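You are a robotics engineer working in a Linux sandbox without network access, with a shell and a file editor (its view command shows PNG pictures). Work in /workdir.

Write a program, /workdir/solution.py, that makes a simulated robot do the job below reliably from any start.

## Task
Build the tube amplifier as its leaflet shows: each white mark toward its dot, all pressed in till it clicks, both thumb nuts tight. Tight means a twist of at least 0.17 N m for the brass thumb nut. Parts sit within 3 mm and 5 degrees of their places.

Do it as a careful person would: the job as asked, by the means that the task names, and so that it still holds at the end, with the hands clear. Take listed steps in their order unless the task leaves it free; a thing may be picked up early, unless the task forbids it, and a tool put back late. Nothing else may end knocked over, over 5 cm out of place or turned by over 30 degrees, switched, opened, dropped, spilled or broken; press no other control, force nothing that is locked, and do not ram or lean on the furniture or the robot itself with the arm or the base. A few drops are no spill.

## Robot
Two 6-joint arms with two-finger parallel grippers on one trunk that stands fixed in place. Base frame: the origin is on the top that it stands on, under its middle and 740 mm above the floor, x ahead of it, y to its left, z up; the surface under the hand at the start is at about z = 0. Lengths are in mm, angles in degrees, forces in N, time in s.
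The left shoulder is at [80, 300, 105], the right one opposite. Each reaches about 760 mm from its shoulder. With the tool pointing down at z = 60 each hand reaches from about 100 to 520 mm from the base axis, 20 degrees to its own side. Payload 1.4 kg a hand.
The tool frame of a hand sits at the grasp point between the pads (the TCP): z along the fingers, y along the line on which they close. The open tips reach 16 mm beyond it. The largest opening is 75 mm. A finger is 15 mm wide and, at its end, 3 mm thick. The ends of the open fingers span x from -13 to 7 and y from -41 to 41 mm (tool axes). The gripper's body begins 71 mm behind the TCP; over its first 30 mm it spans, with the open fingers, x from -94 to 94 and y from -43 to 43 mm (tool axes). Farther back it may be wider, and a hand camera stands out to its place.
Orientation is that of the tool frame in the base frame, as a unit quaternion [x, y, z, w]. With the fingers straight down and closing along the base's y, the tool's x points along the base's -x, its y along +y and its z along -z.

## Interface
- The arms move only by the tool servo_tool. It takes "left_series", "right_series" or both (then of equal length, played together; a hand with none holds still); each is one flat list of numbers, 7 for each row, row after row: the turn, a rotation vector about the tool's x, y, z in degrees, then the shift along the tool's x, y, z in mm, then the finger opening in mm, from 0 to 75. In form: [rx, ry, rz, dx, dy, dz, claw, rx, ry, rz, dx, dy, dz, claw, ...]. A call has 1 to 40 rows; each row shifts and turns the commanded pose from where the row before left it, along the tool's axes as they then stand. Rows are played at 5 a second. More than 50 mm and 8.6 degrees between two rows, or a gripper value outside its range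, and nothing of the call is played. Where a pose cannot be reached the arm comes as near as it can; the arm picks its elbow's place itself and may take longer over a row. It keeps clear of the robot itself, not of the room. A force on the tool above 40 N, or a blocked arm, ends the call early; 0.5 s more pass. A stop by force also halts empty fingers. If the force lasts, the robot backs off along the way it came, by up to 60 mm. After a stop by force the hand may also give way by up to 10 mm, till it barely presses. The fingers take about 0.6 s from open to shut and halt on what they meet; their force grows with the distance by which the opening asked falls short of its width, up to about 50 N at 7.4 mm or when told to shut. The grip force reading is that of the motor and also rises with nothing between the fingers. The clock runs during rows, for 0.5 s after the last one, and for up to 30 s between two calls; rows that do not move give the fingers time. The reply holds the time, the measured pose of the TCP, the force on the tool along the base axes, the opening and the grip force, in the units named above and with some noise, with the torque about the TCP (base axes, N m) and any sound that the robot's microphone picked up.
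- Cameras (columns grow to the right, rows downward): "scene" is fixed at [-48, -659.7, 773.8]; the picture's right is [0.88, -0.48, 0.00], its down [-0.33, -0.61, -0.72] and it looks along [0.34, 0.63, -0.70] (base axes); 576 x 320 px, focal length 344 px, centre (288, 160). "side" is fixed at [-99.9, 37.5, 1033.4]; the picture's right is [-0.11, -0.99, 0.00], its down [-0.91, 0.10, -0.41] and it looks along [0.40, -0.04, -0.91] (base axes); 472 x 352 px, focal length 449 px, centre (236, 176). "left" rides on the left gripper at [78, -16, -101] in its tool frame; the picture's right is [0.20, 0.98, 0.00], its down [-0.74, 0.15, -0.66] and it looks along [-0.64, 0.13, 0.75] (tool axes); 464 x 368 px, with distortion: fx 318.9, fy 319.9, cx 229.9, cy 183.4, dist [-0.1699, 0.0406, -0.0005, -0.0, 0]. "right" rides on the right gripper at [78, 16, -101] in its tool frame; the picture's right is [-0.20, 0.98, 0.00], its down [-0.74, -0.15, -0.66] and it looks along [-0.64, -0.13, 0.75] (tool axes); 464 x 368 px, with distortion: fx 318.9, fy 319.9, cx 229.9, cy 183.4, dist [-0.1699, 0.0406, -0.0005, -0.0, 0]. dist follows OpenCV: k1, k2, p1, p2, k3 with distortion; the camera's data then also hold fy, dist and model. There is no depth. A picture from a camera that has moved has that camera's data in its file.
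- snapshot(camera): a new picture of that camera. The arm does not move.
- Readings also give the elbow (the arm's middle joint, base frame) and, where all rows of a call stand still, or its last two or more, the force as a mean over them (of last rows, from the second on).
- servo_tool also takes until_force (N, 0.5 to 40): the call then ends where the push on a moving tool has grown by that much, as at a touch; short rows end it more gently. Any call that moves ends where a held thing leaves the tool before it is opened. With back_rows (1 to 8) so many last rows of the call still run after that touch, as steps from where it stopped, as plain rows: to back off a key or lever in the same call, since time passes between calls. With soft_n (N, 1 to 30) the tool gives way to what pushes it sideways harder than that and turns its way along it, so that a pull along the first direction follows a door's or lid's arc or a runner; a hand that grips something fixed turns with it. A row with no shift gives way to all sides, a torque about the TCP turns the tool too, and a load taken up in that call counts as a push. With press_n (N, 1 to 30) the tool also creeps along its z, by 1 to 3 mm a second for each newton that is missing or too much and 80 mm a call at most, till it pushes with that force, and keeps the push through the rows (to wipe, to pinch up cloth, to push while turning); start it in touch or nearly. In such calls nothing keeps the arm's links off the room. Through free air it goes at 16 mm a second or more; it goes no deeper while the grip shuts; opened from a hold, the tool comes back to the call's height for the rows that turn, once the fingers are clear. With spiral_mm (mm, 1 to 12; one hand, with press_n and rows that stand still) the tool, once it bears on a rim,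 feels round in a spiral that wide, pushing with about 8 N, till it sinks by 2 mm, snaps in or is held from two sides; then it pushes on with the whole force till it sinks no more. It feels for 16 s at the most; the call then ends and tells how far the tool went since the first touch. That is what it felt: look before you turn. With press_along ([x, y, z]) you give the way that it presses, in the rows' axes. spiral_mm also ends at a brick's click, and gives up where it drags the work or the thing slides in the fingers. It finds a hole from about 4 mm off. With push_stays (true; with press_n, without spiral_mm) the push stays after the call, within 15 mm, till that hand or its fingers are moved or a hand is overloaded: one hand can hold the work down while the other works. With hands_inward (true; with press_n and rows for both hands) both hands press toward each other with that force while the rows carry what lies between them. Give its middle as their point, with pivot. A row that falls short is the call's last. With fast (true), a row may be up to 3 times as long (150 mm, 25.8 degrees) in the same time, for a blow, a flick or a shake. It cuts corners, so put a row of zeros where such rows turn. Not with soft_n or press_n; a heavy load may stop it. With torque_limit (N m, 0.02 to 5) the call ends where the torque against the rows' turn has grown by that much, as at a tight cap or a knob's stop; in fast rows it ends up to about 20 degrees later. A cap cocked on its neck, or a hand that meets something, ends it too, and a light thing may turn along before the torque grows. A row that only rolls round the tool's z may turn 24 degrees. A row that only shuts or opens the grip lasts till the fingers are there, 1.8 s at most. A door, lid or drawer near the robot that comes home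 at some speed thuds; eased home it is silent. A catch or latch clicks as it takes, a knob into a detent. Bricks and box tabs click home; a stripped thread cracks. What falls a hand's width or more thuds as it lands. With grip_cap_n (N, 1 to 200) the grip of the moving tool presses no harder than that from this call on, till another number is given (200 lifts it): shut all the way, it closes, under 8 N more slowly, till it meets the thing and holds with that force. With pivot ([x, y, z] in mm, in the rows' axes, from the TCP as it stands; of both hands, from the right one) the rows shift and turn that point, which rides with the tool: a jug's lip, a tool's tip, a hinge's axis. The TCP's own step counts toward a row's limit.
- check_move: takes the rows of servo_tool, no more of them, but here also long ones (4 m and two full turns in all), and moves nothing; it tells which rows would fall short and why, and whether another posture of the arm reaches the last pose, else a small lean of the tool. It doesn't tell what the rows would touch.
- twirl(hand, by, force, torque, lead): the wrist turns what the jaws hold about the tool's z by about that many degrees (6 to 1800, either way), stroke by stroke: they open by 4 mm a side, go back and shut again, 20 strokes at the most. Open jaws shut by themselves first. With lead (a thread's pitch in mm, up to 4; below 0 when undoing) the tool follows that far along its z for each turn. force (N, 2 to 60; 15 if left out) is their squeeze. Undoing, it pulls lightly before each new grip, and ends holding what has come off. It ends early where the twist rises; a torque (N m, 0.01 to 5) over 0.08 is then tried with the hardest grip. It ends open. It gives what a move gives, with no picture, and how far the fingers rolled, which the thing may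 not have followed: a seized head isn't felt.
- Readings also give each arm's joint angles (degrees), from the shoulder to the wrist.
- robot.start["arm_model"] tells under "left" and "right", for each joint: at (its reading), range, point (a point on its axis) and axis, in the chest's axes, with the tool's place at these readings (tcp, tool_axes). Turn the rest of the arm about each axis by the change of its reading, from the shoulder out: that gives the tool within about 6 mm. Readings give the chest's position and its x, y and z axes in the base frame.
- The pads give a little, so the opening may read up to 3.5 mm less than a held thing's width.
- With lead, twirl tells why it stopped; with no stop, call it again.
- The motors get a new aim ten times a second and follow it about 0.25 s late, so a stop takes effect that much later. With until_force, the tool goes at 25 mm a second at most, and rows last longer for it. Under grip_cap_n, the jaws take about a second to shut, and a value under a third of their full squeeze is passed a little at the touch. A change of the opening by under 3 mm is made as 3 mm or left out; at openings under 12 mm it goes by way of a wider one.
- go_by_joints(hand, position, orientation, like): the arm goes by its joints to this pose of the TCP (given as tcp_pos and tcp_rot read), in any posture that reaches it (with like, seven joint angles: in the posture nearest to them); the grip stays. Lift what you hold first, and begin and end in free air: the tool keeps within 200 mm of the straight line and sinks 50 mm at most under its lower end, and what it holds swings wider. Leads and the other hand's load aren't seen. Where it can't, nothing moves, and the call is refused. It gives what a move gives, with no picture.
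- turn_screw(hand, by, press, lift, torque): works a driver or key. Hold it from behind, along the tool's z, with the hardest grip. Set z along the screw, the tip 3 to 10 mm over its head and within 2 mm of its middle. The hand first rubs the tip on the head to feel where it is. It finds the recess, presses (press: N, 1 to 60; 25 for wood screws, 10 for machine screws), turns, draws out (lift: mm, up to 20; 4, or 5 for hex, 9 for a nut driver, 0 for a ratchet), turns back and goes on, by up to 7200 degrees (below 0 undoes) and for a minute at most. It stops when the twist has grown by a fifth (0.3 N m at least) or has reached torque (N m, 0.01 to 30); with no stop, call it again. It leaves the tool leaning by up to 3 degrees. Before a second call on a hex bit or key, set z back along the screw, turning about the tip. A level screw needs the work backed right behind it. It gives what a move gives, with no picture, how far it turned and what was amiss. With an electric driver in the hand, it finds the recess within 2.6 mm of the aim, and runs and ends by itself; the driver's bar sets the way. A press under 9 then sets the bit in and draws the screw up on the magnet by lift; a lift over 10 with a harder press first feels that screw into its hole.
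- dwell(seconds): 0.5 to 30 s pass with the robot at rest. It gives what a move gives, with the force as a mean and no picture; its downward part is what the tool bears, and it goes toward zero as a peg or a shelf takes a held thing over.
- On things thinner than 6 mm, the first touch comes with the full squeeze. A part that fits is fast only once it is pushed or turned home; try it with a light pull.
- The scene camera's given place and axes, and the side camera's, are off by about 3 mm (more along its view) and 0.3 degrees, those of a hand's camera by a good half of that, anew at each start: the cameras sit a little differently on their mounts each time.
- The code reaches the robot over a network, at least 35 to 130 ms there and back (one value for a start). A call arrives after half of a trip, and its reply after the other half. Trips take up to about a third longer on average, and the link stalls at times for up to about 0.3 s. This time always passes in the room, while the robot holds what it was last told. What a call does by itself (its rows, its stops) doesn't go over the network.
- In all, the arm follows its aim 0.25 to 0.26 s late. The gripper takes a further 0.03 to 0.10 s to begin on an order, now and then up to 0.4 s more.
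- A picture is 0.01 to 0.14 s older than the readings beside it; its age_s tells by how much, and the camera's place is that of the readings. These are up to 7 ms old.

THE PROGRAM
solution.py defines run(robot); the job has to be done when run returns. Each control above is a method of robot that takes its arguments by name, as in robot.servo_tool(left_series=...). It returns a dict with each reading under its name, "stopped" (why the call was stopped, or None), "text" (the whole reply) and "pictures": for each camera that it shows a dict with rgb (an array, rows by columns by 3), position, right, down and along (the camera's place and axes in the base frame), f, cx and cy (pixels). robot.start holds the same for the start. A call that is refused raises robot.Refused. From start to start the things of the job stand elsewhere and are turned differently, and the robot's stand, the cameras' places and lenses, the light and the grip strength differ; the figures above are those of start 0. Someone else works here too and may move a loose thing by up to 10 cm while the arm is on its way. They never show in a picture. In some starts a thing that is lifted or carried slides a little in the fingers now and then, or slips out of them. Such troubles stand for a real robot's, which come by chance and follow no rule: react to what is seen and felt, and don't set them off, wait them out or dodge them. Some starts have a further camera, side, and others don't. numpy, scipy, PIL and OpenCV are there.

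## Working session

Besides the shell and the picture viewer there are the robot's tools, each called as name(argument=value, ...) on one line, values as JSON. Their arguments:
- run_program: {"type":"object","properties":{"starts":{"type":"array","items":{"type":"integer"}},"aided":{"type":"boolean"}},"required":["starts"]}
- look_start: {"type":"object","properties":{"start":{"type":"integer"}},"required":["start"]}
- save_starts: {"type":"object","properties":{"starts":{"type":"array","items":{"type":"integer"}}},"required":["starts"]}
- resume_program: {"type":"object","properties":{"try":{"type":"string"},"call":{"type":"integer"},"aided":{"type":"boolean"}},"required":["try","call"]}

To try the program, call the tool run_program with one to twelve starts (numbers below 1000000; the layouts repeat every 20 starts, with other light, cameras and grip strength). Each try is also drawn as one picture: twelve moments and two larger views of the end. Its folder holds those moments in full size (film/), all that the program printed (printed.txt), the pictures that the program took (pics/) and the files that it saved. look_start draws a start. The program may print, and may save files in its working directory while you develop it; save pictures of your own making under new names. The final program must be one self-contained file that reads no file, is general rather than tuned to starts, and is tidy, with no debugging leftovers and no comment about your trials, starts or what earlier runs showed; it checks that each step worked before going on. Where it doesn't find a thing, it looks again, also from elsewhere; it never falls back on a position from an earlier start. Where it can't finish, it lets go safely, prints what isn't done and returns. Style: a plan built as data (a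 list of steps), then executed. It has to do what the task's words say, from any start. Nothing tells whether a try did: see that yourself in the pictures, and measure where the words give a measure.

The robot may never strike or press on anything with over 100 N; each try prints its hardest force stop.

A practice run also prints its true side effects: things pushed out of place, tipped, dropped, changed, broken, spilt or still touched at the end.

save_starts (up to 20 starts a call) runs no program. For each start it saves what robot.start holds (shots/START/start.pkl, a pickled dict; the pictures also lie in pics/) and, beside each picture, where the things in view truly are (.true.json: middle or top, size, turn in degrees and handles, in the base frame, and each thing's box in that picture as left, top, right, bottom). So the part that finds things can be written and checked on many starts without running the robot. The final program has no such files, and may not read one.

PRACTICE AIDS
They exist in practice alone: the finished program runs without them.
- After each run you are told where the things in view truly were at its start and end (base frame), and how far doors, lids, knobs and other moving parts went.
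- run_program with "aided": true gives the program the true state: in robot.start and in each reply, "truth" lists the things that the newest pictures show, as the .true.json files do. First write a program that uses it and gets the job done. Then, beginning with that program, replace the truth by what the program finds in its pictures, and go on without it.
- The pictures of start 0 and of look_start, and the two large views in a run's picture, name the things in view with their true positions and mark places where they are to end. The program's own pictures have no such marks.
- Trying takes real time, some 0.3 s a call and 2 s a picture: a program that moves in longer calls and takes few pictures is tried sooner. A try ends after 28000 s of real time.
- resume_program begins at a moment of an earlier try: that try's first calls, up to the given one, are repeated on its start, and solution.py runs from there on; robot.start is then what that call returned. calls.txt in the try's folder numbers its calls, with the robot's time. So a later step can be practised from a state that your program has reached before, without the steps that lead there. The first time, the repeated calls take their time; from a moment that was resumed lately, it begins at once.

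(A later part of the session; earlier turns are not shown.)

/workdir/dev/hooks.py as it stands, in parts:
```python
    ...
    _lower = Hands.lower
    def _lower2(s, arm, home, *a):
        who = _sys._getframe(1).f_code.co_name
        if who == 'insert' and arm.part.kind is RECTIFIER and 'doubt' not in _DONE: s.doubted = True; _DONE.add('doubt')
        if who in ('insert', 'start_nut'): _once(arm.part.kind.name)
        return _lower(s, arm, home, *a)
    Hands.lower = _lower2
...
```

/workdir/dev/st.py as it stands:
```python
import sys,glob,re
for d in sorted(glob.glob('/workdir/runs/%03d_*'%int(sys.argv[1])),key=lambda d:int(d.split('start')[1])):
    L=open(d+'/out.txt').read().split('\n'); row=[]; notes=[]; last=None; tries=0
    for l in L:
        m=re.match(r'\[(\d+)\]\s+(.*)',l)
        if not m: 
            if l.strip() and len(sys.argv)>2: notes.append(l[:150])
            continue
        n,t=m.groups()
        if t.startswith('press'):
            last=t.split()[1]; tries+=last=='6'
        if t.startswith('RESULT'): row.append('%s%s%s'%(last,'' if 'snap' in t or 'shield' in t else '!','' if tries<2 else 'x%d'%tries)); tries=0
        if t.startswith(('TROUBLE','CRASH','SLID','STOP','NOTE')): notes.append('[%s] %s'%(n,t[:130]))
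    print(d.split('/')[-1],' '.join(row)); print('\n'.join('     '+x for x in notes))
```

run_program(starts=[6007,6008,6009,6010,6011,6012,6013,8002,8005,9003,9006], aided=true)

```text
start 6007: the program ran to its end; ended at 1626 s after 717 calls; force stops 0; side effects: none; picture: runs/045_start6007/film.png
truly, at the start (base frame, mm): amplifier chassis middle [355.0, -30.0, 97.0], turned -90.0 degrees; guard bar middle [203.0, -30.0, 24.0], turned -90.0 degrees; output transformer middle [420.0, 348.0, 47.0], turned -73.0 degrees; can capacitor middle [420.0, 273.0, 49.0], turned -87.0 degrees; red-based power tube middle [420.0, 198.0, 58.0], turned -101.0 degrees; control knob middle [265.0, 348.0, 20.0], turned -115.0 degrees; output transformer middle [420.0, -333.0, 47.0], turned -68.0 degrees; can capacitor middle [420.0, -408.0, 49.0], turned -82.0 degrees; red-based power tube middle [420.0, -258.0, 58.0], turned -96.0 degrees; control knob middle [265.0, -408.0, 20.0], turned -110.0 degrees; black-based rectifier tube middle [345.0, -258.0, 64.0], turned -63.0 degrees; small tube middle [345.0, 198.0, 37.0], turned -77.0 degrees; tube shield middle [265.0, 273.0, 36.0], turned -91.0 degrees; small tube middle [345.0, 273.0, 37.0], turned -105.0 degrees; tube shield middle [265.0, -333.0, 36.0], turned -119.0 degrees; small tube middle [345.0, -333.0, 37.0], turned -72.0 degrees
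truly, at the end (base frame, mm): amplifier chassis middle [355.0, -30.0, 97.0], turned -90.0 degrees; guard bar middle [203.0, -30.0, 24.0], turned -90.0 degrees; output transformer middle [417.0, 85.0, 96.0], turned -89.0 degrees; can capacitor middle [420.0, 273.0, 49.0], turned -87.0 degrees; red-based power tube middle [420.0, 198.0, 58.0], turned -101.0 degrees; control knob middle [265.0, 348.0, 20.0], turned -115.0 degrees; output transformer middle [417.0, -145.0, 96.0], turned -90.0 degrees; can capacitor middle [463.0, -355.0, 39.0], turned -74.0 degrees; red-based power tube middle [420.0, -258.0, 58.0], turned -96.0 degrees; control knob middle [265.0, -408.0, 20.0], turned -110.0 degrees; black-based rectifier tube middle [345.0, -258.0, 64.0], turned -63.0 degrees; small tube middle [345.0, 198.0, 37.0], turned -77.0 degrees; tube shield middle [265.0, 273.0, 36.0], turned -91.0 degrees; small tube middle [345.0, 273.0, 37.0], turned -105.0 degrees; tube shield middle [265.0, -333.0, 36.0], turned -119.0 degrees; small tube middle [345.0, -333.0, 37.0], turned -72.0 degrees
fit the right capacitor: FORCED capacitor
fit the right capacitor: a capacitor is not to be found
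fit the right capacitor: a capacitor is not to be found
fit the right capacitor: a capacitor is not to be found
fit the right capacitor: a capacitor is not to be found
fit the right capacitor: a capacitor is not to be found
fit the right capacitor: a capacitor is not to be found
fit the right capacitor: a capacitor is not to be found
not done: fit the right capacitor
not done: fit the left capacitor
not done: fit the left power tube
not done: fit the rectifier tube
not done: fit the right power tube
not done: fit the right small tube
not done: fit the left small tube
not done: fit the middle small tube
not done: fit the left shield
not done: fit the middle shield
not done: fit the right shield
not done: fit the right knob
not done: fit the left knob
not done: fit the guard bar
not done: fit the right thumb nut
not done: fit the left thumb nut

start 6008: the program ran to its end; ended at 507 s after 291 calls; force stops 0; side effects: none; picture: runs/045_start6008/film.png
truly, at the start (base frame, mm): amplifier chassis middle [355.0, -30.0, 97.0], turned -90.0 degrees; guard bar middle [203.0, -30.0, 24.0], turned -90.0 degrees; output transformer middle [420.0, 348.0, 47.0], turned -73.0 degrees; can capacitor middle [420.0, 273.0, 49.0], turned -87.0 degrees; red-based power tube middle [420.0, 198.0, 58.0], turned -101.0 degrees; control knob middle [265.0, 348.0, 20.0], turned -115.0 degrees; output transformer middle [420.0, -333.0, 47.0], turned -68.0 degrees; can capacitor middle [420.0, -408.0, 49.0], turned -82.0 degrees; red-based power tube middle [420.0, -258.0, 58.0], turned -96.0 degrees; control knob middle [265.0, -408.0, 20.0], turned -110.0 degrees; black-based rectifier tube middle [345.0, -258.0, 64.0], turned -63.0 degrees; small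 tube middle [345.0, 198.0, 37.0], turned -77.0 degrees; tube shield middle [265.0, 273.0, 36.0], turned -91.0 degrees; small tube middle [345.0, 273.0, 37.0], turned -105.0 degrees; tube shield middle [265.0, -333.0, 36.0], turned -119.0 degrees; small tube middle [345.0, -333.0, 37.0], turned -72.0 degrees
truly, at the end (base frame, mm): amplifier chassis middle [355.0, -30.0, 97.0], turned -90.0 degrees; guard bar middle [203.0, -30.0, 24.0], turned -90.0 degrees; output transformer middle [417.0, 85.0, 96.0], turned -89.0 degrees; can capacitor middle [418.0, 10.0, 99.0], turned -90.0 degrees; red-based power tube middle [411.0, 294.0, 41.0], turned -48.0 degrees; control knob middle [265.0, 348.0, 20.0], turned -115.0 degrees; output transformer middle [417.0, -145.0, 96.0], turned -90.0 degrees; can capacitor middle [417.0, -70.0, 98.0], turned -90.0 degrees; red-based power tube middle [420.0, -258.0, 58.0], turned -96.0 degrees; control knob middle [265.0, -408.0, 20.0], turned -110.0 degrees; black-based rectifier tube middle [345.0, -258.0, 64.0], turned -63.0 degrees; small tube middle [345.0, 198.0, 37.0], turned -77.0 degrees; tube shield middle [265.0, 273.0, 36.0], turned -91.0 degrees; small tube middle [345.0, 273.0, 37.0], turned -105.0 degrees; tube shield middle [265.0, -333.0, 36.0], turned -119.0 degrees; small tube middle [345.0, -333.0, 37.0], turned -72.0 degrees
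fit the left power tube: FORCED power tube
fit the left power tube: there is no way to hold a part
fit the left power tube: there is no way to hold a part
fit the left power tube: there is no way to hold a part
fit the left power tube: there is no way to hold a part
fit the left power tube: there is no way to hold a part
fit the left power tube: there is no way to hold a part
fit the left power tube: there is no way to hold a part
not done: fit the left power tube
not done: fit the rectifier tube
not done: fit the right power tube
not done: fit the right small tube
not done: fit the left small tube
not done: fit the middle small tube
not done: fit the left shield
not done: fit the middle shield
not done: fit the right shield
not done: fit the right knob
not done: fit the left knob
not done: fit the guard bar
not done: fit the right thumb nut
not done: fit the left thumb nut

start 6009: the program ran to its end; ended at 964 s after 473 calls; force stops 0; side effects: none; picture: runs/045_start6009/film.png
truly, at the start (base frame, mm): amplifier chassis middle [346.0, -14.0, 97.0], turned -89.0 degrees; guard bar middle [194.0, -18.0, 24.0], turned -89.0 degrees; output transformer middle [401.0, 365.0, 47.0], turned -72.0 degrees; can capacitor middle [403.0, 290.0, 49.0], turned -86.0 degrees; red-based power tube middle [405.0, 215.0, 58.0], turned -100.0 degrees; control knob middle [247.0, 361.0, 20.0], turned -114.0 degrees; output transformer middle [419.0, -316.0, 47.0], turned -67.0 degrees; can capacitor middle [421.0, -391.0, 49.0], turned -81.0 degrees; red-based power tube middle [417.0, -241.0, 58.0], turned -95.0 degrees; control knob middle [266.0, -394.0, 20.0], turned -109.0 degrees; black-based rectifier tube middle [342.0, -243.0, 64.0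], turned -62.0 degrees; small tube middle [330.0, 213.0, 37.0], turned -76.0 degrees; tube shield middle [248.0, 286.0, 36.0], turned -90.0 degrees; small tube middle [328.0, 288.0, 37.0], turned -104.0 degrees; tube shield middle [264.0, -319.0, 36.0], turned -118.0 degrees; small tube middle [344.0, -317.0, 37.0], turned -71.0 degrees
truly, at the end (base frame, mm): amplifier chassis middle [346.0, -14.0, 97.0], turned -89.0 degrees; guard bar middle [194.0, -18.0, 24.0], turned -89.0 degrees; output transformer middle [405.0, 102.0, 96.0], turned -88.0 degrees; can capacitor middle [407.0, 27.0, 98.0], turned -88.0 degrees; red-based power tube middle [346.0, 51.0, 107.0], turned -88.0 degrees; control knob middle [247.0, 361.0, 20.0], turned -114.0 degrees; output transformer middle [411.0, -128.0, 96.0], turned -89.0 degrees; can capacitor middle [409.0, -53.0, 98.0], turned -87.0 degrees; red-based power tube middle [417.0, -241.0, 58.0], turned -95.0 degrees; control knob middle [266.0, -394.0, 20.0], turned -109.0 degrees; black-based rectifier tube middle [281.0, -258.0, 25.0], turned 158.0 degrees; small tube middle [330.0, 213.0, 37.0], turned -76.0 degrees; tube shield middle [248.0, 286.0, 36.0], turned -90.0 degrees; small tube middle [328.0, 288.0, 37.0], turned -104.0 degrees; tube shield middle [251.0, -319.0, 36.0], turned -105.0 degrees; small tube middle [344.0, -317.0, 37.0], turned -71.0 degrees
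fit the rectifier tube: FORCED rectifier tube
fit the rectifier tube: a rectifier tube is not to be found
fit the rectifier tube: there is no way to hold a part
fit the rectifier tube: the fallen rectifier tube is not where it was
fit the rectifier tube: there is no way to hold a part
fit the rectifier tube: there is no way to hold a part
fit the rectifier tube: the fallen rectifier tube is not where it was
fit the rectifier tube: there is no way to hold a part
not done: fit the rectifier tube
not done: fit the right power tube
not done: fit the right small tube
not done: fit the left small tube
not done: fit the middle small tube
not done: fit the left shield
not done: fit the middle shield
not done: fit the right shield
not done: fit the right knob
not done: fit the left knob
not done: fit the guard bar
not done: fit the right thumb nut
not done: fit the left thumb nut

start 6010: the program ran to its end; ended at 1354 s after 609 calls; force stops 0; side effects: none; picture: runs/045_start6010/film.png
truly, at the start (base frame, mm): amplifier chassis middle [341.0, -14.0, 97.0], turned -87.0 degrees; guard bar middle [190.0, -22.0, 24.0], turned -87.0 degrees; output transformer middle [385.0, 367.0, 47.0], turned -70.0 degrees; can capacitor middle [389.0, 292.0, 49.0], turned -84.0 degrees; red-based power tube middle [393.0, 217.0, 58.0], turned -98.0 degrees; control knob middle [230.0, 358.0, 20.0], turned -112.0 degrees; output transformer middle [423.0, -313.0, 47.0], turned -65.0 degrees; can capacitor middle [428.0, -388.0, 49.0], turned -79.0 degrees; red-based power tube middle [419.0, -238.0, 58.0], turned -93.0 degrees; control knob middle [273.0, -396.0, 20.0], turned -107.0 degrees; black-based rectifier tube middle [344.0, -242.0, 64.0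], turned -60.0 degrees; small tube middle [319.0, 213.0, 37.0], turned -74.0 degrees; tube shield middle [234.0, 284.0, 36.0], turned -88.0 degrees; small tube middle [314.0, 288.0, 37.0], turned -102.0 degrees; tube shield middle [269.0, -321.0, 36.0], turned -116.0 degrees; small tube middle [348.0, -317.0, 37.0], turned -69.0 degrees
truly, at the end (base frame, mm): amplifier chassis middle [341.0, -14.0, 97.0], turned -87.0 degrees; guard bar middle [190.0, -22.0, 24.0], turned -87.0 degrees; output transformer middle [456.0, 467.0, 23.0], turned -8.0 degrees; can capacitor middle [389.0, 292.0, 49.0], turned -84.0 degrees; red-based power tube middle [393.0, 217.0, 58.0], turned -98.0 degrees; control knob middle [230.0, 358.0, 20.0], turned -112.0 degrees; output transformer middle [423.0, -313.0, 47.0], turned -65.0 degrees; can capacitor middle [428.0, -388.0, 49.0], turned -79.0 degrees; red-based power tube middle [419.0, -238.0, 58.0], turned -93.0 degrees; control knob middle [273.0, -396.0, 20.0], turned -107.0 degrees; black-based rectifier tube middle [344.0, -242.0, 64.0], turned -60.0 degrees; small tube middle [319.0, 213.0, 37.0], turned -74.0 degrees; tube shield middle [234.0, 284.0, 36.0], turned -88.0 degrees; small tube middle [314.0, 288.0, 37.0], turned -102.0 degrees; tube shield middle [269.0, -321.0, 36.0], turned -116.0 degrees; small tube middle [348.0, -317.0, 37.0], turned -69.0 degrees
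fit the left transformer: FORCED transformer
fit the left transformer: a transformer is not to be found
fit the left transformer: a transformer is not to be found
fit the left transformer: a transformer is not to be found
fit the left transformer: a transformer is not to be found
fit the left transformer: a transformer is not to be found
fit the left transformer: a transformer is not to be found
fit the left transformer: a transformer is not to be found
not done: fit the left transformer
not done: fit the right transformer
not done: fit the right capacitor
not done: fit the left capacitor
not done: fit the left power tube
not done: fit the rectifier tube
not done: fit the right power tube
not done: fit the right small tube
not done: fit the left small tube
not done: fit the middle small tube
not done: fit the left shield
not done: fit the middle shield
not done: fit the right shield
not done: fit the right knob
not done: fit the left knob
not done: fit the guard bar
not done: fit the right thumb nut
not done: fit the left thumb nut

start 6011: the program ran to its end; ended at 502 s after 230 calls; force stops 0; side effects: none; picture: runs/045_start6011/film.png
truly, at the start (base frame, mm): amplifier chassis middle [350.0, -29.0, 97.0], turned -90.0 degrees; guard bar middle [198.0, -29.0, 24.0], turned -90.0 degrees; output transformer middle [414.0, 349.0, 47.0], turned -73.0 degrees; can capacitor middle [414.0, 274.0, 49.0], turned -87.0 degrees; red-based power tube middle [414.0, 199.0, 58.0], turned -101.0 degrees; control knob middle [259.0, 349.0, 20.0], turned -115.0 degrees; output transformer middle [416.0, -332.0, 47.0], turned -68.0 degrees; can capacitor middle [416.0, -407.0, 49.0], turned -82.0 degrees; red-based power tube middle [415.0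, -257.0, 58.0], turned -96.0 degrees; control knob middle [261.0, -407.0, 20.0], turned -110.0 degrees; black-based rectifier tube middle [340.0, -257.0, 64.0], turned -63.0 degrees; small tube middle [339.0, 199.0, 37.0], turned -77.0 degrees; tube shield middle [259.0, 274.0, 36.0], turned -91.0 degrees; small tube middle [339.0, 274.0, 37.0], turned -105.0 degrees; tube shield middle [261.0, -332.0, 36.0], turned -119.0 degrees; small tube middle [341.0, -332.0, 37.0], turned -72.0 degrees
truly, at the end (base frame, mm): amplifier chassis middle [350.0, -29.0, 97.0], turned -90.0 degrees; guard bar middle [198.0, -29.0, 24.0], turned -90.0 degrees; output transformer middle [268.0, 326.0, 32.0], turned -63.0 degrees; can capacitor middle [414.0, 274.0, 49.0], turned -87.0 degrees; red-based power tube middle [414.0, 199.0, 58.0], turned -101.0 degrees; control knob middle [248.0, 359.0, 20.0], turned -115.0 degrees; output transformer middle [416.0, -332.0, 47.0], turned -68.0 degrees; can capacitor middle [416.0, -407.0, 49.0], turned -82.0 degrees; red-based power tube middle [415.0, -257.0, 58.0], turned -96.0 degrees; control knob middle [261.0, -407.0, 20.0], turned -110.0 degrees; black-based rectifier tube middle [340.0, -257.0, 64.0], turned -63.0 degrees; small tube middle [339.0, 199.0, 37.0], turned -77.0 degrees; tube shield middle [253.0, 270.0, 36.0], turned -81.0 degrees; small tube middle [339.0, 274.0, 37.0], turned -105.0 degrees; tube shield middle [261.0, -332.0, 36.0], turned -119.0 degrees; small tube middle [341.0, -332.0, 37.0], turned -72.0 degrees
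fit the left transformer: FORCED transformer
fit the left transformer: there is no way to hold a part
fit the left transformer: there is no way to hold a part
fit the left transformer: there is no way to hold a part
fit the left transformer: there is no way to hold a part
fit the left transformer: there is no way to hold a part
fit the left transformer: there is no way to hold a part
fit the left transformer: there is no way to hold a part
not done: fit the left transformer
not done: fit the right transformer
not done: fit the right capacitor
not done: fit the left capacitor
not done: fit the left power tube
not done: fit the rectifier tube
not done: fit the right power tube
not done: fit the right small tube
not done: fit the left small tube
not done: fit the middle small tube
not done: fit the left shield
not done: fit the middle shield
not done: fit the right shield
not done: fit the right knob
not done: fit the left knob
not done: fit the guard bar
not done: fit the right thumb nut
not done: fit the left thumb nut

start 6012: the program ran to its end; ended at 1461 s after 662 calls; force stops 0; side effects: none; picture: runs/045_start6012/film.png
truly, at the start (base frame, mm): amplifier chassis middle [351.0, -36.0, 97.0], turned -89.0 degrees; guard bar middle [199.0, -38.0, 24.0], turned -89.0 degrees; output transformer middle [411.0, 342.0, 47.0], turned -72.0 degrees; can capacitor middle [412.0, 267.0, 49.0], turned -86.0 degrees; red-based power tube middle [413.0, 192.0, 58.0], turned -100.0 degrees; control knob middle [256.0, 341.0, 20.0], turned -114.0 degrees; output transformer middle [419.0, -338.0, 47.0], turned -67.0 degrees; can capacitor middle [420.0, -413.0, 49.0], turned -81.0 degrees; red-based power tube middle [418.0, -263.0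, 58.0], turned -95.0 degrees; control knob middle [265.0, -415.0, 20.0], turned -109.0 degrees; black-based rectifier tube middle [343.0, -264.0, 64.0], turned -62.0 degrees; small tube middle [338.0, 192.0, 37.0], turned -76.0 degrees; tube shield middle [257.0, 266.0, 36.0], turned -90.0 degrees; small tube middle [337.0, 267.0, 37.0], turned -104.0 degrees; tube shield middle [264.0, -340.0, 36.0], turned -118.0 degrees; small tube middle [344.0, -339.0, 37.0], turned -71.0 degrees
truly, at the end (base frame, mm): amplifier chassis middle [351.0, -36.0, 97.0], turned -89.0 degrees; guard bar middle [199.0, -38.0, 24.0], turned -89.0 degrees; output transformer middle [411.0, 79.0, 96.0], turned -89.0 degrees; can capacitor middle [412.0, 267.0, 49.0], turned -86.0 degrees; red-based power tube middle [413.0, 192.0, 58.0], turned -100.0 degrees; control knob middle [256.0, 341.0, 20.0], turned -114.0 degrees; output transformer middle [414.0, -151.0, 96.0], turned -90.0 degrees; can capacitor middle [412.0, -470.0, 29.0], turned -173.0 degrees; red-based power tube middle [418.0, -263.0, 58.0], turned -95.0 degrees; control knob middle [265.0, -415.0, 20.0], turned -109.0 degrees; black-based rectifier tube middle [343.0, -264.0, 64.0], turned -62.0 degrees; small tube middle [338.0, 192.0, 37.0], turned -76.0 degrees; tube shield middle [257.0, 266.0, 36.0], turned -90.0 degrees; small tube middle [337.0, 267.0, 37.0], turned -104.0 degrees; tube shield middle [264.0, -340.0, 36.0], turned -118.0 degrees; small tube middle [344.0, -339.0, 37.0], turned -71.0 degrees
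fit the right capacitor: FORCED capacitor
fit the right capacitor: a capacitor is not to be found
fit the right capacitor: a capacitor is not to be found
fit the right capacitor: a capacitor is not to be found
fit the right capacitor: a capacitor is not to be found
fit the right capacitor: a capacitor is not to be found
fit the right capacitor: a capacitor is not to be found
fit the right capacitor: a capacitor is not to be found
not done: fit the right capacitor
not done: fit the left capacitor
not done: fit the left power tube
not done: fit the rectifier tube
not done: fit the right power tube
not done: fit the right small tube
not done: fit the left small tube
not done: fit the middle small tube
not done: fit the left shield
not done: fit the middle shield
not done: fit the right shield
not done: fit the right knob
not done: fit the left knob
not done: fit the guard bar
not done: fit the right thumb nut
not done: fit the left thumb nut

start 6013: the program ran to its end; ended at 294 s after 155 calls; force stops 0; side effects: none; picture: runs/045_start6013/film.png
truly, at the start (base frame, mm): amplifier chassis middle [358.0, -45.0, 97.0], turned -92.0 degrees; guard bar middle [206.0, -41.0, 24.0], turned -92.0 degrees; output transformer middle [433.0, 331.0, 47.0], turned -75.0 degrees; can capacitor middle [431.0, 256.0, 49.0], turned -89.0 degrees; red-based power tube middle [429.0, 181.0, 58.0], turned -103.0 degrees; control knob middle [278.0, 335.0, 20.0], turned -117.0 degrees; output transformer middle [415.0, -350.0, 47.0], turned -70.0 degrees; can capacitor middle [413.0, -425.0, 49.0], turned -84.0 degrees; red-based power tube middle [417.0, -275.0, 58.0], turned -98.0 degrees; control knob middle [258.0, -421.0, 20.0], turned -112.0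 degrees; black-based rectifier tube middle [342.0, -273.0, 64.0], turned -65.0 degrees; small tube middle [354.0, 183.0, 37.0], turned -79.0 degrees; tube shield middle [276.0, 260.0, 36.0], turned -93.0 degrees; small tube middle [356.0, 258.0, 37.0], turned -107.0 degrees; tube shield middle [260.0, -346.0, 36.0], turned -121.0 degrees; small tube middle [340.0, -348.0, 37.0], turned -74.0 degrees
truly, at the end (base frame, mm): amplifier chassis middle [358.0, -45.0, 97.0], turned -92.0 degrees; guard bar middle [206.0, -41.0, 24.0], turned -92.0 degrees; output transformer middle [483.0, 437.0, 23.0], turned -2.0 degrees; can capacitor middle [431.0, 256.0, 49.0], turned -89.0 degrees; red-based power tube middle [429.0, 181.0, 58.0], turned -103.0 degrees; control knob middle [278.0, 335.0, 20.0], turned -117.0 degrees; output transformer middle [415.0, -350.0, 47.0], turned -70.0 degrees; can capacitor middle [413.0, -425.0, 49.0], turned -84.0 degrees; red-based power tube middle [417.0, -275.0, 58.0], turned -98.0 degrees; control knob middle [258.0, -421.0, 20.0], turned -112.0 degrees; black-based rectifier tube middle [342.0, -273.0, 64.0], turned -65.0 degrees; small tube middle [354.0, 183.0, 37.0], turned -79.0 degrees; tube shield middle [276.0, 260.0, 36.0], turned -93.0 degrees; small tube middle [356.0, 258.0, 37.0], turned -107.0 degrees; tube shield middle [260.0, -346.0, 36.0], turned -121.0 degrees; small tube middle [340.0, -348.0, 37.0], turned -74.0 degrees
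fit the left transformer: FORCED transformer
fit the left transformer: there is no way to hold a part
fit the left transformer: there is no way to hold a part
fit the left transformer: there is no way to hold a part
fit the left transformer: there is no way to hold a part
fit the left transformer: there is no way to hold a part
fit the left transformer: there is no way to hold a part
fit the left transformer: there is no way to hold a part
not done: fit the left transformer
not done: fit the right transformer
not done: fit the right capacitor
not done: fit the left capacitor
not done: fit the left power tube
not done: fit the rectifier tube
not done: fit the right power tube
not done: fit the right small tube
not done: fit the left small tube
not done: fit the middle small tube
not done: fit the left shield
not done: fit the middle shield
not done: fit the right shield
not done: fit the right knob
not done: fit the left knob
not done: fit the guard bar
not done: fit the right thumb nut
not done: fit the left thumb nut

start 8002: the program ran to its end; ended at 253 s after 132 calls; force stops 0; side effects: tube trafo0 is still touched; picture: runs/045_start8002/film.png
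truly, at the start (base frame, mm): amplifier chassis middle [357.0, -28.0, 97.0], turned -91.0 degrees; guard bar middle [205.0, -25.0, 24.0], turned -91.0 degrees; output transformer middle [427.0, 349.0, 47.0], turned -74.0 degrees; can capacitor middle [426.0, 274.0, 49.0], turned -88.0 degrees; red-based power tube middle [425.0, 199.0, 58.0], turned -102.0 degrees; control knob middle [272.0, 352.0, 20.0], turned -116.0 degrees; output transformer middle [417.0, -332.0, 47.0], turned -69.0 degrees; can capacitor middle [416.0, -407.0, 49.0], turned -83.0 degrees; red-based power tube middle [418.0, -257.0, 58.0], turned -97.0 degrees; control knob middle [261.0, -404.0, 20.0], turned -111.0 degrees; black-based rectifier tube middle [343.0, -255.0, 64.0], turned -64.0 degrees; small tube middle [350.0, 201.0, 37.0], turned -78.0 degrees; tube shield middle [271.0, 277.0, 36.0], turned -92.0 degrees; small tube middle [351.0, 276.0, 37.0], turned -106.0 degrees; tube shield middle [262.0, -329.0, 36.0], turned -120.0 degrees; small tube middle [342.0, -330.0, 37.0], turned -73.0 degrees
truly, at the end (base frame, mm): amplifier chassis middle [357.0, -28.0, 97.0], turned -91.0 degrees; guard bar middle [205.0, -25.0, 24.0], turned -91.0 degrees; output transformer middle [419.0, 87.0, 115.0], turned -90.0 degrees; can capacitor middle [426.0, 274.0, 49.0], turned -88.0 degrees; red-based power tube middle [425.0, 199.0, 58.0], turned -102.0 degrees; control knob middle [272.0, 352.0, 20.0], turned -116.0 degrees; output transformer middle [417.0, -332.0, 47.0], turned -69.0 degrees; can capacitor middle [416.0, -407.0, 49.0], turned -83.0 degrees; red-based power tube middle [418.0, -257.0, 58.0], turned -97.0 degrees; control knob middle [261.0, -404.0, 20.0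], turned -111.0 degrees; black-based rectifier tube middle [343.0, -255.0, 64.0], turned -64.0 degrees; small tube middle [350.0, 201.0, 37.0], turned -78.0 degrees; tube shield middle [271.0, 277.0, 36.0], turned -92.0 degrees; small tube middle [351.0, 276.0, 37.0], turned -106.0 degrees; tube shield middle [262.0, -329.0, 36.0], turned -120.0 degrees; small tube middle [342.0, -330.0, 37.0], turned -73.0 degrees
fit the left transformer: left hand out of reach, approached as far as the arm can: row 1 (row 1: joint 4 at its end (1 is at the shoulder); short by 5.0 mm and 1.0 degrees)

start 8005: the program ran to its end; ended at 195 s after 97 calls; force stops 0; side effects: tube trafo0 is still touched; picture: runs/045_start8005/film.png
truly, at the start (base frame, mm): amplifier chassis middle [359.0, -33.0, 97.0], turned -91.0 degrees; guard bar middle [207.0, -30.0, 24.0], turned -91.0 degrees; output transformer middle [434.0, 343.0, 47.0], turned -74.0 degrees; can capacitor middle [432.0, 268.0, 49.0], turned -88.0 degrees; red-based power tube middle [430.0, 193.0, 58.0], turned -102.0 degrees; control knob middle [279.0, 347.0, 20.0], turned -116.0 degrees; output transformer middle [417.0, -338.0, 47.0], turned -69.0 degrees; can capacitor middle [415.0, -413.0, 49.0], turned -83.0 degrees; red-based power tube middle [418.0, -263.0, 58.0], turned -97.0 degrees; control knob middle [260.0, -409.0, 20.0], turned -111.0 degrees; black-based rectifier tube middle [343.0, -261.0, 64.0], turned -64.0 degrees; small tube middle [355.0, 195.0, 37.0], turned -78.0 degrees; tube shield middle [277.0, 272.0, 36.0], turned -92.0 degrees; small tube middle [357.0, 270.0, 37.0], turned -106.0 degrees; tube shield middle [262.0, -334.0, 36.0], turned -120.0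 degrees; small tube middle [342.0, -336.0, 37.0], turned -73.0 degrees
truly, at the end (base frame, mm): amplifier chassis middle [359.0, -33.0, 97.0], turned -91.0 degrees; guard bar middle [207.0, -30.0, 24.0], turned -91.0 degrees; output transformer middle [424.0, 81.0, 116.0], turned -91.0 degrees; can capacitor middle [432.0, 268.0, 49.0], turned -88.0 degrees; red-based power tube middle [430.0, 193.0, 58.0], turned -102.0 degrees; control knob middle [279.0, 347.0, 20.0], turned -116.0 degrees; output transformer middle [417.0, -338.0, 47.0], turned -69.0 degrees; can capacitor middle [415.0, -413.0, 49.0], turned -83.0 degrees; red-based power tube middle [418.0, -263.0, 58.0], turned -97.0 degrees; control knob middle [260.0, -409.0, 20.0], turned -111.0 degrees; black-based rectifier tube middle [343.0, -261.0, 64.0], turned -64.0 degrees; small tube middle [355.0, 195.0, 37.0], turned -78.0 degrees; tube shield middle [277.0, 272.0, 36.0], turned -92.0 degrees; small tube middle [357.0, 270.0, 37.0], turned -106.0 degrees; tube shield middle [262.0, -334.0, 36.0], turned -120.0 degrees; small tube middle [342.0, -336.0, 37.0], turned -73.0 degrees

start 9003: the program ran to its end; ended at 1736 s after 1180 calls; force stops 0; side effects: none; picture: runs/045_start9003/film.png
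truly, at the start (base frame, mm): amplifier chassis middle [349.0, -38.0, 97.0], turned -89.0 degrees; guard bar middle [197.0, -39.0, 24.0], turned -89.0 degrees; output transformer middle [411.0, 341.0, 47.0], turned -72.0 degrees; can capacitor middle [411.0, 266.0, 49.0], turned -86.0 degrees; red-based power tube middle [412.0, 191.0, 58.0], turned -100.0 degrees; control knob middle [256.0, 339.0, 20.0], turned -114.0 degrees; output transformer middle [417.0, -340.0, 47.0], turned -67.0 degrees; can capacitor middle [418.0, -415.0, 49.0], turned -81.0 degrees; red-based power tube middle [416.0, -265.0, 58.0], turned -95.0 degrees; control knob middle [263.0, -417.0, 20.0], turned -109.0 degrees; black-based rectifier tube middle [341.0, -266.0, 64.0], turned -62.0 degrees; small tube middle [337.0, 190.0, 37.0], turned -76.0 degrees; tube shield middle [256.0, 264.0, 36.0], turned -90.0 degrees; small tube middle [336.0, 265.0, 37.0], turned -104.0 degrees; tube shield middle [262.0, -342.0, 36.0], turned -118.0 degrees; small tube middle [342.0, -341.0, 37.0], turned -71.0 degrees
truly, at the end (base frame, mm): amplifier chassis middle [349.0, -38.0, 97.0], turned -90.0 degrees; guard bar middle [351.0, -38.0, 176.0], turned -90.0 degrees; output transformer middle [410.0, 78.0, 96.0], turned -88.0 degrees; can capacitor middle [411.0, 3.0, 98.0], turned -90.0 degrees; red-based power tube middle [350.0, 27.0, 107.0], turned -90.0 degrees; control knob middle [286.0, 87.0, 72.0], turned -91.0 degrees; output transformer middle [412.0, -152.0, 96.0], turned -90.0 degrees; can capacitor middle [413.0, -77.0, 99.0], turned -90.0 degrees; red-based power tube middle [352.0, -103.0, 107.0], turned -90.0 degrees; control knob middle [288.0, -163.0, 72.0], turned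 -89.0 degrees; black-based rectifier tube middle [351.0, -38.0, 113.0], turned -88.0 degrees; small tube middle [289.0, -38.0, 88.0], turned -76.0 degrees; tube shield middle [289.0, 17.0, 94.0], turned -132.0 degrees; small tube middle [288.0, 18.0, 88.0], turned -94.0 degrees; tube shield middle [290.0, -94.0, 93.0], turned -128.0 degrees; small tube middle [289.0, -94.0, 88.0], turned -69.0 degrees
fit the left transformer: FORCED transformer
fit the right capacitor: FORCED capacitor
fit the left power tube: FORCED power tube
fit the rectifier tube: FORCED rectifier tube
fit the right small tube: FORCED small tube
fit the left shield: the shield is not where it was
fit the left shield: a knob is not where it was
fit the left shield: the shield is not where it was
fit the left shield: FORCED shield
fit the right knob: FORCED knob
fit the guard bar: FORCED one
fit the right thumb nut: FORCED nut
fit the right thumb nut: FORCED wind

start 9006: the program ran to its end; ended at 1708 s after 1179 calls; force stops 0; side effects: none; picture: runs/045_start9006/film.png
truly, at the start (base frame, mm): amplifier chassis middle [355.0, -30.0, 97.0], turned -90.0 degrees; guard bar middle [203.0, -30.0, 24.0], turned -90.0 degrees; output transformer middle [420.0, 348.0, 47.0], turned -73.0 degrees; can capacitor middle [420.0, 273.0, 49.0], turned -87.0 degrees; red-based power tube middle [420.0, 198.0, 58.0], turned -101.0 degrees; control knob middle [265.0, 348.0, 20.0], turned -115.0 degrees; output transformer middle [420.0, -333.0, 47.0], turned -68.0 degrees; can capacitor middle [420.0, -408.0, 49.0], turned -82.0 degrees; red-based power tube middle [420.0, -258.0, 58.0], turned -96.0 degrees; control knob middle [265.0, -408.0, 20.0], turned -110.0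 degrees; black-based rectifier tube middle [345.0, -258.0, 64.0], turned -63.0 degrees; small tube middle [345.0, 198.0, 37.0], turned -77.0 degrees; tube shield middle [265.0, 273.0, 36.0], turned -91.0 degrees; small tube middle [345.0, 273.0, 37.0], turned -105.0 degrees; tube shield middle [265.0, -333.0, 36.0], turned -119.0 degrees; small tube middle [345.0, -333.0, 37.0], turned -72.0 degrees
truly, at the end (base frame, mm): amplifier chassis middle [355.0, -30.0, 97.0], turned -90.0 degrees; guard bar middle [356.0, -30.0, 176.0], turned -90.0 degrees; output transformer middle [417.0, 85.0, 96.0], turned -89.0 degrees; can capacitor middle [417.0, 10.0, 98.0], turned -90.0 degrees; red-based power tube middle [357.0, 35.0, 107.0], turned -89.0 degrees; control knob middle [293.0, 95.0, 72.0], turned -89.0 degrees; output transformer middle [417.0, -145.0, 96.0], turned -90.0 degrees; can capacitor middle [417.0, -70.0, 98.0], turned -89.0 degrees; red-based power tube middle [357.0, -95.0, 107.0], turned -90.0 degrees; control knob middle [293.0, -155.0, 72.0], turned -90.0 degrees; black-based rectifier tube middle [357.0, -30.0, 113.0], turned -91.0 degrees; small tube middle [295.0, -30.0, 88.0], turned -76.0 degrees; tube shield middle [295.0, 26.0, 94.0], turned -81.0 degrees; small tube middle [295.0, 26.0, 88.0], turned -95.0 degrees; tube shield middle [295.0, -86.0, 93.0], turned -88.0 degrees; small tube middle [295.0, -86.0, 88.0], turned -84.0 degrees
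fit the left transformer: FORCED transformer
fit the right capacitor: FORCED capacitor
fit the left power tube: FORCED power tube
fit the rectifier tube: FORCED rectifier tube
fit the right small tube: FORCED small tube
fit the left shield: FORCED shield
fit the right knob: FORCED knob
fit the guard bar: FORCED one
fit the right thumb nut: FORCED nut
fit the right thumb nut: FORCED wind
```

```bash
cd /workdir; tail -n 32 runs/045_start8002/out.txt | cut -c1-200; echo ------; tail -n 22 runs/045_start8005/out.txt | cut -c1-200
```

```text
[114] transformer left 10.0 yaw 16 -1 lean 10 [428.2 350.2  23.9]
[116]   seen 116 0.96
[118]   seen 118 0.92
[122]   at [ 0.1  0.5  0.   0.   0.  -0.5] [-0.  -0.1  1.4 -0.1 -0.3 -0.3]
[125]   held 125 0.98 [-0.2  0.7  1.  -0.7  0.1 -0.4]
[125] == state picked
[127]   held 127 0.85 [ 0.   0.4  0.4 -0.5  0.1 -0. ]
[127]   chassis 127 (52, 0.8, array([ 0.5, -0.1, -0.6,  0.1, -0.1,  0.1]))
[130]   held 130 0.91 [ 0.1  0.1  0.4 -0.2  0.2  0.3]
[130]   chassis 130 (52, 0.84, array([ 0.4, -0.3,  0. ,  0. ,  0.2,  0.1]))
[132] CRASH Traceback (most recent call last):
  File "solution.py", line 2686, in run
    try: _run(r)
         ~~~~^^^
  File "solution.py", line 2603, in run
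    while steps and attempt(builder, steps[0]):
                    ~~~~~~~^^^^^^^^^^^^^^^^^^^
  File "solution.py", line 2590, in attempt
    step.take(builder)
    ~~~~~~~~~^^^^^^^^^
  File "solution.py", line 2552, in take
    self.action(builder, *([self.slot] if self.slot else []))
    ~~~~~~~~~~~^^^^^^^^^^^^^^^^^^^^^^^^^^^^^^^^^^^^^^^^^^^^^^
  File "solution.py", line 2126, in fit
    self.press(way.arm, self.insert(way.arm, slot, way.goal), forces)
                        ~~~~~~~~~~~^^^^^^^^^^^^^^^^^^^^^^^^^
  File "solution.py", line 2056, in insert
    self.lower(arm, target, rim=slot.rim)
    ~~~~~~~~~~^^^^^^^^^^^^^^^^^^^^^^^^^^^
TypeError: _lower2() got an unexpected keyword argument 'rim'

[132] real 466 cpu 74
------
[97] CRASH Traceback (most recent call last):
  File "solution.py", line 2686, in run
    try: _run(r)
         ~~~~^^^
  File "solution.py", line 2603, in run
    while steps and attempt(builder, steps[0]):
                    ~~~~~~~^^^^^^^^^^^^^^^^^^^
  File "solution.py", line 2590, in attempt
    step.take(builder)
    ~~~~~~~~~^^^^^^^^^
  File "solution.py", line 2552, in take
    self.action(builder, *([self.slot] if self.slot else []))
    ~~~~~~~~~~~^^^^^^^^^^^^^^^^^^^^^^^^^^^^^^^^^^^^^^^^^^^^^^
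  File "solution.py", line 2126, in fit
    self.press(way.arm, self.insert(way.arm, slot, way.goal), forces)
                        ~~~~~~~~~~~^^^^^^^^^^^^^^^^^^^^^^^^^
  File "solution.py", line 2056, in insert
    self.lower(arm, target, rim=slot.rim)
    ~~~~~~~~~~^^^^^^^^^^^^^^^^^^^^^^^^^^^
TypeError: _lower2() got an unexpected keyword argument 'rim'

[97] real 380 cpu 66
```

```bash
cd /workdir && python3 dev/st.py 45 | cut -c1-190 | awk '!/TROUBLE.*(not to be found|no way to hold)/' | head -120
```

```text
045_start6007 26 26
     [49] NOTE survey 0 ['power tube']
     [73] NOTE survey -35 []
     [158] NOTE dropped capacitor [ 453.6 -357.     9. ]
     [158] TROUBLE fit the right capacitor FORCED capacitor
     [168] NOTE gathered capacitor [ 471.1 -353.9  103.9] 1 [ 418.4 -259.1   25.7]
     [194] NOTE survey 30 ['capacitor']
     [220] NOTE survey -15 ['capacitor']
     [246] NOTE survey -55 ['capacitor']
     [274] NOTE survey 15 ['capacitor']
     [296] NOTE survey 50 ['capacitor']
     [322] NOTE survey 0 ['capacitor']
     [350] NOTE survey -35 ['capacitor']
     [376] NOTE survey 30 ['capacitor']
     [402] NOTE survey -15 ['capacitor']
     [430] NOTE survey -55 ['capacitor']
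     [456] NOTE survey 15 ['capacitor']
     [478] NOTE survey 50 ['capacitor']
     [506] NOTE survey 0 ['capacitor']
     [532] NOTE survey -35 ['capacitor']
     [558] NOTE survey 30 ['capacitor']
     [586] NOTE survey -15 ['capacitor']
     [612] NOTE survey -55 ['capacitor']
     [638] NOTE survey 15 ['capacitor']
     [662] NOTE survey 50 ['capacitor']
     [688] NOTE survey 0 ['capacitor']
     [714] NOTE survey -35 ['capacitor']
045_start6008 22 18 22 18
     [49] NOTE survey 0 ['power tube']
     [75] NOTE survey -35 []
     [228] NOTE dropped power tube [436.6 318.9  25.5]
     [228] TROUBLE fit the left power tube FORCED power tube
     [234] NOTE gathered power tube [456.8 339.1 127.7] 0 [436.  317.2  39.2]
     [240] NOTE fallen power tube [(array([406.4, 290.2,  40.7]), -138, 88, np.float64(0.64)), (array([405.6, 290.2,  41. ]), -137, 91, np.fl
     [248] NOTE fallen power tube [(array([405.6, 290.2,  41.8]), -137, 90, np.float64(0.64)), (array([406. , 289.9,  40.9]), -137, 90, np.fl
     [256] NOTE fallen power tube [(array([406. , 289.9,  41.8]), -137, 90, np.float64(0.64)), (array([405.8, 290.3,  41. ]), -137, 91, np.fl
     [264] NOTE fallen power tube [(array([405.8, 290.3,  41.8]), -137, 90, np.float64(0.64)), (array([405.9, 290.1,  40.9]), -137, 91, np.fl
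     [272] NOTE fallen power tube [(array([405.9, 290.1,  41.8]), -137, 90, np.float64(0.64)), (array([405.9, 290. ,  41.3]), -137, 91, np.fl
     [280] NOTE fallen power tube [(array([405.9, 290. ,  41.8]), -137, 90, np.float64(0.64)), (array([406.1, 290.3,  40.9]), -137, 91, np.fl
     [288] NOTE fallen power tube [(array([406.1, 290.3,  41.8]), -137, 90, np.float64(0.64)), (array([405.9, 289.9,  41. ]), -137, 91, np.fl
045_start6009 22 26 26 26 18
     [49] NOTE survey 0 ['power tube']
     [75] NOTE survey -35 []
     [260] NOTE dropped rectifier tube [ 351.2 -264.    25.5]
     [260] TROUBLE fit the rectifier tube FORCED rectifier tube
     [270] NOTE gathered rectifier tube [ 370.4 -245.   124.6] 1 [ 414.8 -240.5   26. ]
     [292] NOTE survey 30 ['rectifier tube']
     [314] NOTE survey -15 ['rectifier tube']
     [336] NOTE survey -55 ['rectifier tube']
     [360] NOTE survey 15 ['rectifier tube']
     [382] NOTE survey 50 []
     [388] NOTE fallen rectifier tube [(array([ 276.9, -264.9,   26.7]), -112, 88, np.float64(0.33)), (array([ 277.8, -265.5,   26.8]), -112,
     [396] NOTE fallen rectifier tube [(array([ 277.8, -265.5,   25.3]), -112, 90, np.float64(0.33)), (array([ 277.7, -265.3,   26.2]), -111,
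     [396] TROUBLE fit the rectifier tube the fallen rectifier tube is not where it was
     [408] NOTE gathered rectifier tube [ 294.7 -222.7   25.3] 0 [ 295.6 -222.8   25. ]
     [414] NOTE fallen rectifier tube [(array([ 277.2, -264.8,   28.3]), -114, 86, np.float64(0.28)), (array([ 277.3, -266. ,   29.2]), -113,
     [422] NOTE fallen rectifier tube [(array([ 277.3, -266. ,   25.3]), -113, 90, np.float64(0.28)), (array([ 278.3, -265.3,   25.8]), -111,
     [430] NOTE fallen rectifier tube [(array([ 278.3, -265.3,   25.3]), -111, 90, np.float64(0.28)), (array([ 278.8, -264.9,   24.5]), -111,
     [430] TROUBLE fit the rectifier tube the fallen rectifier tube is not where it was
     [442] NOTE gathered rectifier tube [ 294.7 -222.3   25.3] 1 [ 414.8 -240.5   26. ]
     [464] NOTE survey 0 []
     [470] NOTE fallen rectifier tube [(array([ 277.1, -264.2,   26.9]), -113, 88, np.float64(0.49)), (array([ 277.5, -265.5,   28.4]), -113,
045_start6010 
     [49] NOTE survey 0 ['power tube']
     [73] NOTE survey -35 []
     [87] NOTE dropped transformer [418.2 407.1   9. ]
     [87] TROUBLE fit the left transformer FORCED transformer
     [97] NOTE gathered transformer [426.4 414.9 106.3] 1 [ 418.5 -237.5   25.9]
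     [118] NOTE survey 30 ['transformer']
     [144] NOTE survey -15 ['transformer']
     [170] NOTE survey -55 ['transformer']
     [194] NOTE survey 15 ['transformer']
     [216] NOTE survey 50 ['transformer']
     [238] NOTE survey 0 ['transformer']
     [266] NOTE survey -35 ['transformer']
     [288] NOTE survey 30 ['transformer']
     [314] NOTE survey -15 ['transformer']
     [342] NOTE survey -55 ['transformer']
     [364] NOTE survey 15 ['transformer']
     [386] NOTE survey 50 ['transformer']
     [410] NOTE survey 0 ['transformer']
     [436] NOTE survey -35 ['transformer']
     [458] NOTE survey 30 ['transformer']
     [486] NOTE survey -15 ['transformer']
     [512] NOTE survey -55 ['transformer']
     [534] NOTE survey 15 ['transformer']
     [558] NOTE survey 50 ['transformer']
     [580] NOTE survey 0 ['transformer']
     [606] NOTE survey -35 ['transformer']
045_start6011 
     [49] NOTE survey 0 ['power tube']
     [75] NOTE survey -35 []
     [86] NOTE astray left [13.   1.6 10.7  0.5 -3.5  0.3] [ 0.2  0.8 -3.2]
     [90] NOTE dropped transformer [342.7 341.   25.5]
     [90] TROUBLE fit the left transformer FORCED transformer
     [93] NOTE astray left [ -9.3  -2.  -12.4  -1.    4.1  -0.6] [-1.4 -0.3 -1.4]
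     [101] NOTE gathered transformer [376.3 354.5 138.6] 1 [ 414.4 -256.2   25.6]
     [122] NOTE survey 30 ['transformer']
     [146] NOTE survey -15 ['transformer']
     [172] NOTE survey -55 []
     [179] NOTE fallen transformer [(array([265.6, 319.8,  23.6]), -153, 93, np.float64(0.23)), (array([263.8, 323.8,  29.1]), -153, 88, np.f
     [187] NOTE fallen transformer [(array([263.8, 323.8,  31.9]), -153, 90, np.float64(0.23)), (array([263.5, 324.1,  29.1]), -153, 88, np.f
     [195] NOTE fallen transformer [(array([263.5, 324.1,  31.9]), -153, 90, np.float64(0.23)), (array([263.7, 323.7,  29.4]), -153, 88, np.f
     [203] NOTE fallen transformer [(array([263.7, 323.7,  31.9]), -153, 90, np.float64(0.23)), (array([263.8, 323.8,  29.2]), -153, 88, np.f
     [211] NOTE fallen transformer [(array([263.8, 323.8,  31.9]), -153, 90, np.float64(0.23)), (array([263.9, 323.9,  29.1]), -153, 88, np.f
     [219] NOTE fallen transformer [(array([263.9, 323.9,  31.9]), -153, 90, np.float64(0.23)), (array([263.7, 324.1,  29.2]), -153, 88, np.f
     [227] NOTE fallen transformer [(array([263.7, 324.1,  31.9]), -153, 90, np.float64(0.23)), (array([263.8, 323.8,  29. ]), -153, 88, np.f
045_start6012 22 22
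     [49] NOTE survey 0 []
     [62] SLID [ 0.7 -0.1  4.3 -0.  -1.   0.4]
     [139] NOTE dropped capacitor [ 417.8 -452.1    9. ]
     [139] TROUBLE fit the right capacitor FORCED capacitor
     [149] NOTE gathered capacitor [ 419.1 -472.8  104.8] 1 [ 343.6 -339.4    9.2]
     [175] NOTE survey -35 ['capacitor']
     [197] NOTE survey 30 ['capacitor']
     [221] NOTE survey -15 ['capacitor']
     [249] NOTE survey -55 ['capacitor']
     [271] NOTE survey 15 ['capacitor']
     [295] NOTE survey 50 ['capacitor']
     [319] NOTE survey 0 ['capacitor']
```

```bash
cd /workdir && sed -i 's/def _lower2(s, arm, home, \*a):/def _lower2(s, arm, home, *a, **k):/; s/return _lower(s, arm, home, \*a)/return _lower(s, arm, home, *a, **k)/' dev/hooks.py; grep -h "NOTE survey" runs/042_*/out.txt | sort | uniq -c | sort -rn | head -20; echo; for d in runs/044_* runs/045_*; do echo $d $(grep -m1 "NOTE survey" $d/out.txt); done; grep -n "TROUBLE" -B12 -A14 runs/045_start8002/out.txt | cut -c1-180 | head -60
```

```text
     12 [67] NOTE survey -35 []
     12 [49] NOTE survey 0 ['power tube']

runs/044_start6000 [49] NOTE survey 0 ['power tube']
runs/044_start6001 [49] NOTE survey 0 ['power tube']
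runs/044_start6002 [49] NOTE survey 0 ['power tube']
runs/044_start6003 [49] NOTE survey 0 ['power tube']
runs/044_start6004 [49] NOTE survey 0 ['power tube']
runs/044_start6005 [49] NOTE survey 0 ['power tube']
runs/044_start6006 [49] NOTE survey 0 ['power tube']
runs/045_start6007 [49] NOTE survey 0 ['power tube']
runs/045_start6008 [49] NOTE survey 0 ['power tube']
runs/045_start6009 [49] NOTE survey 0 ['power tube']
runs/045_start6010 [49] NOTE survey 0 ['power tube']
runs/045_start6011 [49] NOTE survey 0 ['power tube']
runs/045_start6012 [49] NOTE survey 0 []
runs/045_start6013 [49] NOTE survey 0 ['power tube']
runs/045_start8002 [49] NOTE survey 0 ['power tube']
runs/045_start8005 [49] NOTE survey 0 ['power tube']
runs/045_start9003 [49] NOTE survey 0 ['power tube']
runs/045_start9006 [49] NOTE survey 0 ['power tube']
15-[75] NOTE survey -35 []
16-[75] == state fit the left transformer
17-[75] transformer left 2.7 yaw 16 -1 lean 10 [428.4 350.3  24.3]
18-[78]   seen 78 0.96
19-[80]   seen 80 0.93
20-[84]   at [-0.2 -0.2 -0.4 -0.1  0.1 -0.4] [-0.6 -0.5  2.4 -0.3 -0.2 -0.1]
21-[87]   held 87 0.98 [ 0.1  1.3  1.3 -0.8 -0.  -0.4]
22-[88] == state picked
23-[90]   SLID [-0.8  0.6  4.7 -0.1 -2.4  0.8]
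24-[90]   SLID [-0.3  0.1  0.3 -0.  -0.2 -0.1]
25-[90]   held 90 0.94 [0. 0. 0. 0. 0. 0.]
26-[90]   chassis 90 (41, 0.8, array([ 0.1, -0.1, -0.3,  0.2,  0.2,  0.1]))
27:[93] TROUBLE fit the left transformer left hand out of reach, approached as far as the arm can: row 1 (row 1: joint 4 at its end (1 is at the shoulder); short by 5.0 mm and 1.0 
28-[93] == state trouble
29-[98]   held 98 0.97 [-0.1  0.5  0.2 -0.4 -0.2 -0.8]
30-[103]   down 21.2 [-0.3 -0.  20.6 -0.2  0.1  0.1] [ 6.8  1.  -2. ]
31-[104]   down 18.7 [-0.5 -0.  19.1 -0.   0.2 -0. ] [ 1.3  0.1 -2.8]
32-[105]   down 16.2 [-0.4  0.1 16.4 -0.   0.2 -0. ] [ 2.3  0.5 -2.4]
33-[106]   down 13.7 [-0.5  0.3 14.2 -0.   0.2  0.1] [ 0.7  0.7 -3.4]
34-[107]   down 11.2 [ 0.3  0.4 11.4 -0.  -0.  -0. ] [ 1.4  0.8 -3.4]
35-[108]   down 8.7 [-0.9 -0.2  7.3 -0.   0.1 -0. ] [ 0.4 -0.8 -2. ]
36-[109]   down 6.2 [ 0.1 -0.6  6.7  0.  -0.1 -0. ] [ 1.   0.2 -2.6]
37-[110]   down 3.7 [ 0.6 -0.1  6.  -0.1 -0.3 -0. ] [ 1.6  0.8 -1.2]
38-[111]   down 1.2 [ 0.8 -0.3  5.2  0.  -0.4 -0.1] [ 1.1  1.1 -1.1]
39-[114] == state fit the left transformer
40-[114] transformer left 10.0 yaw 16 -1 lean 10 [428.2 350.2  23.9]
41-[116]   seen 116 0.96
```

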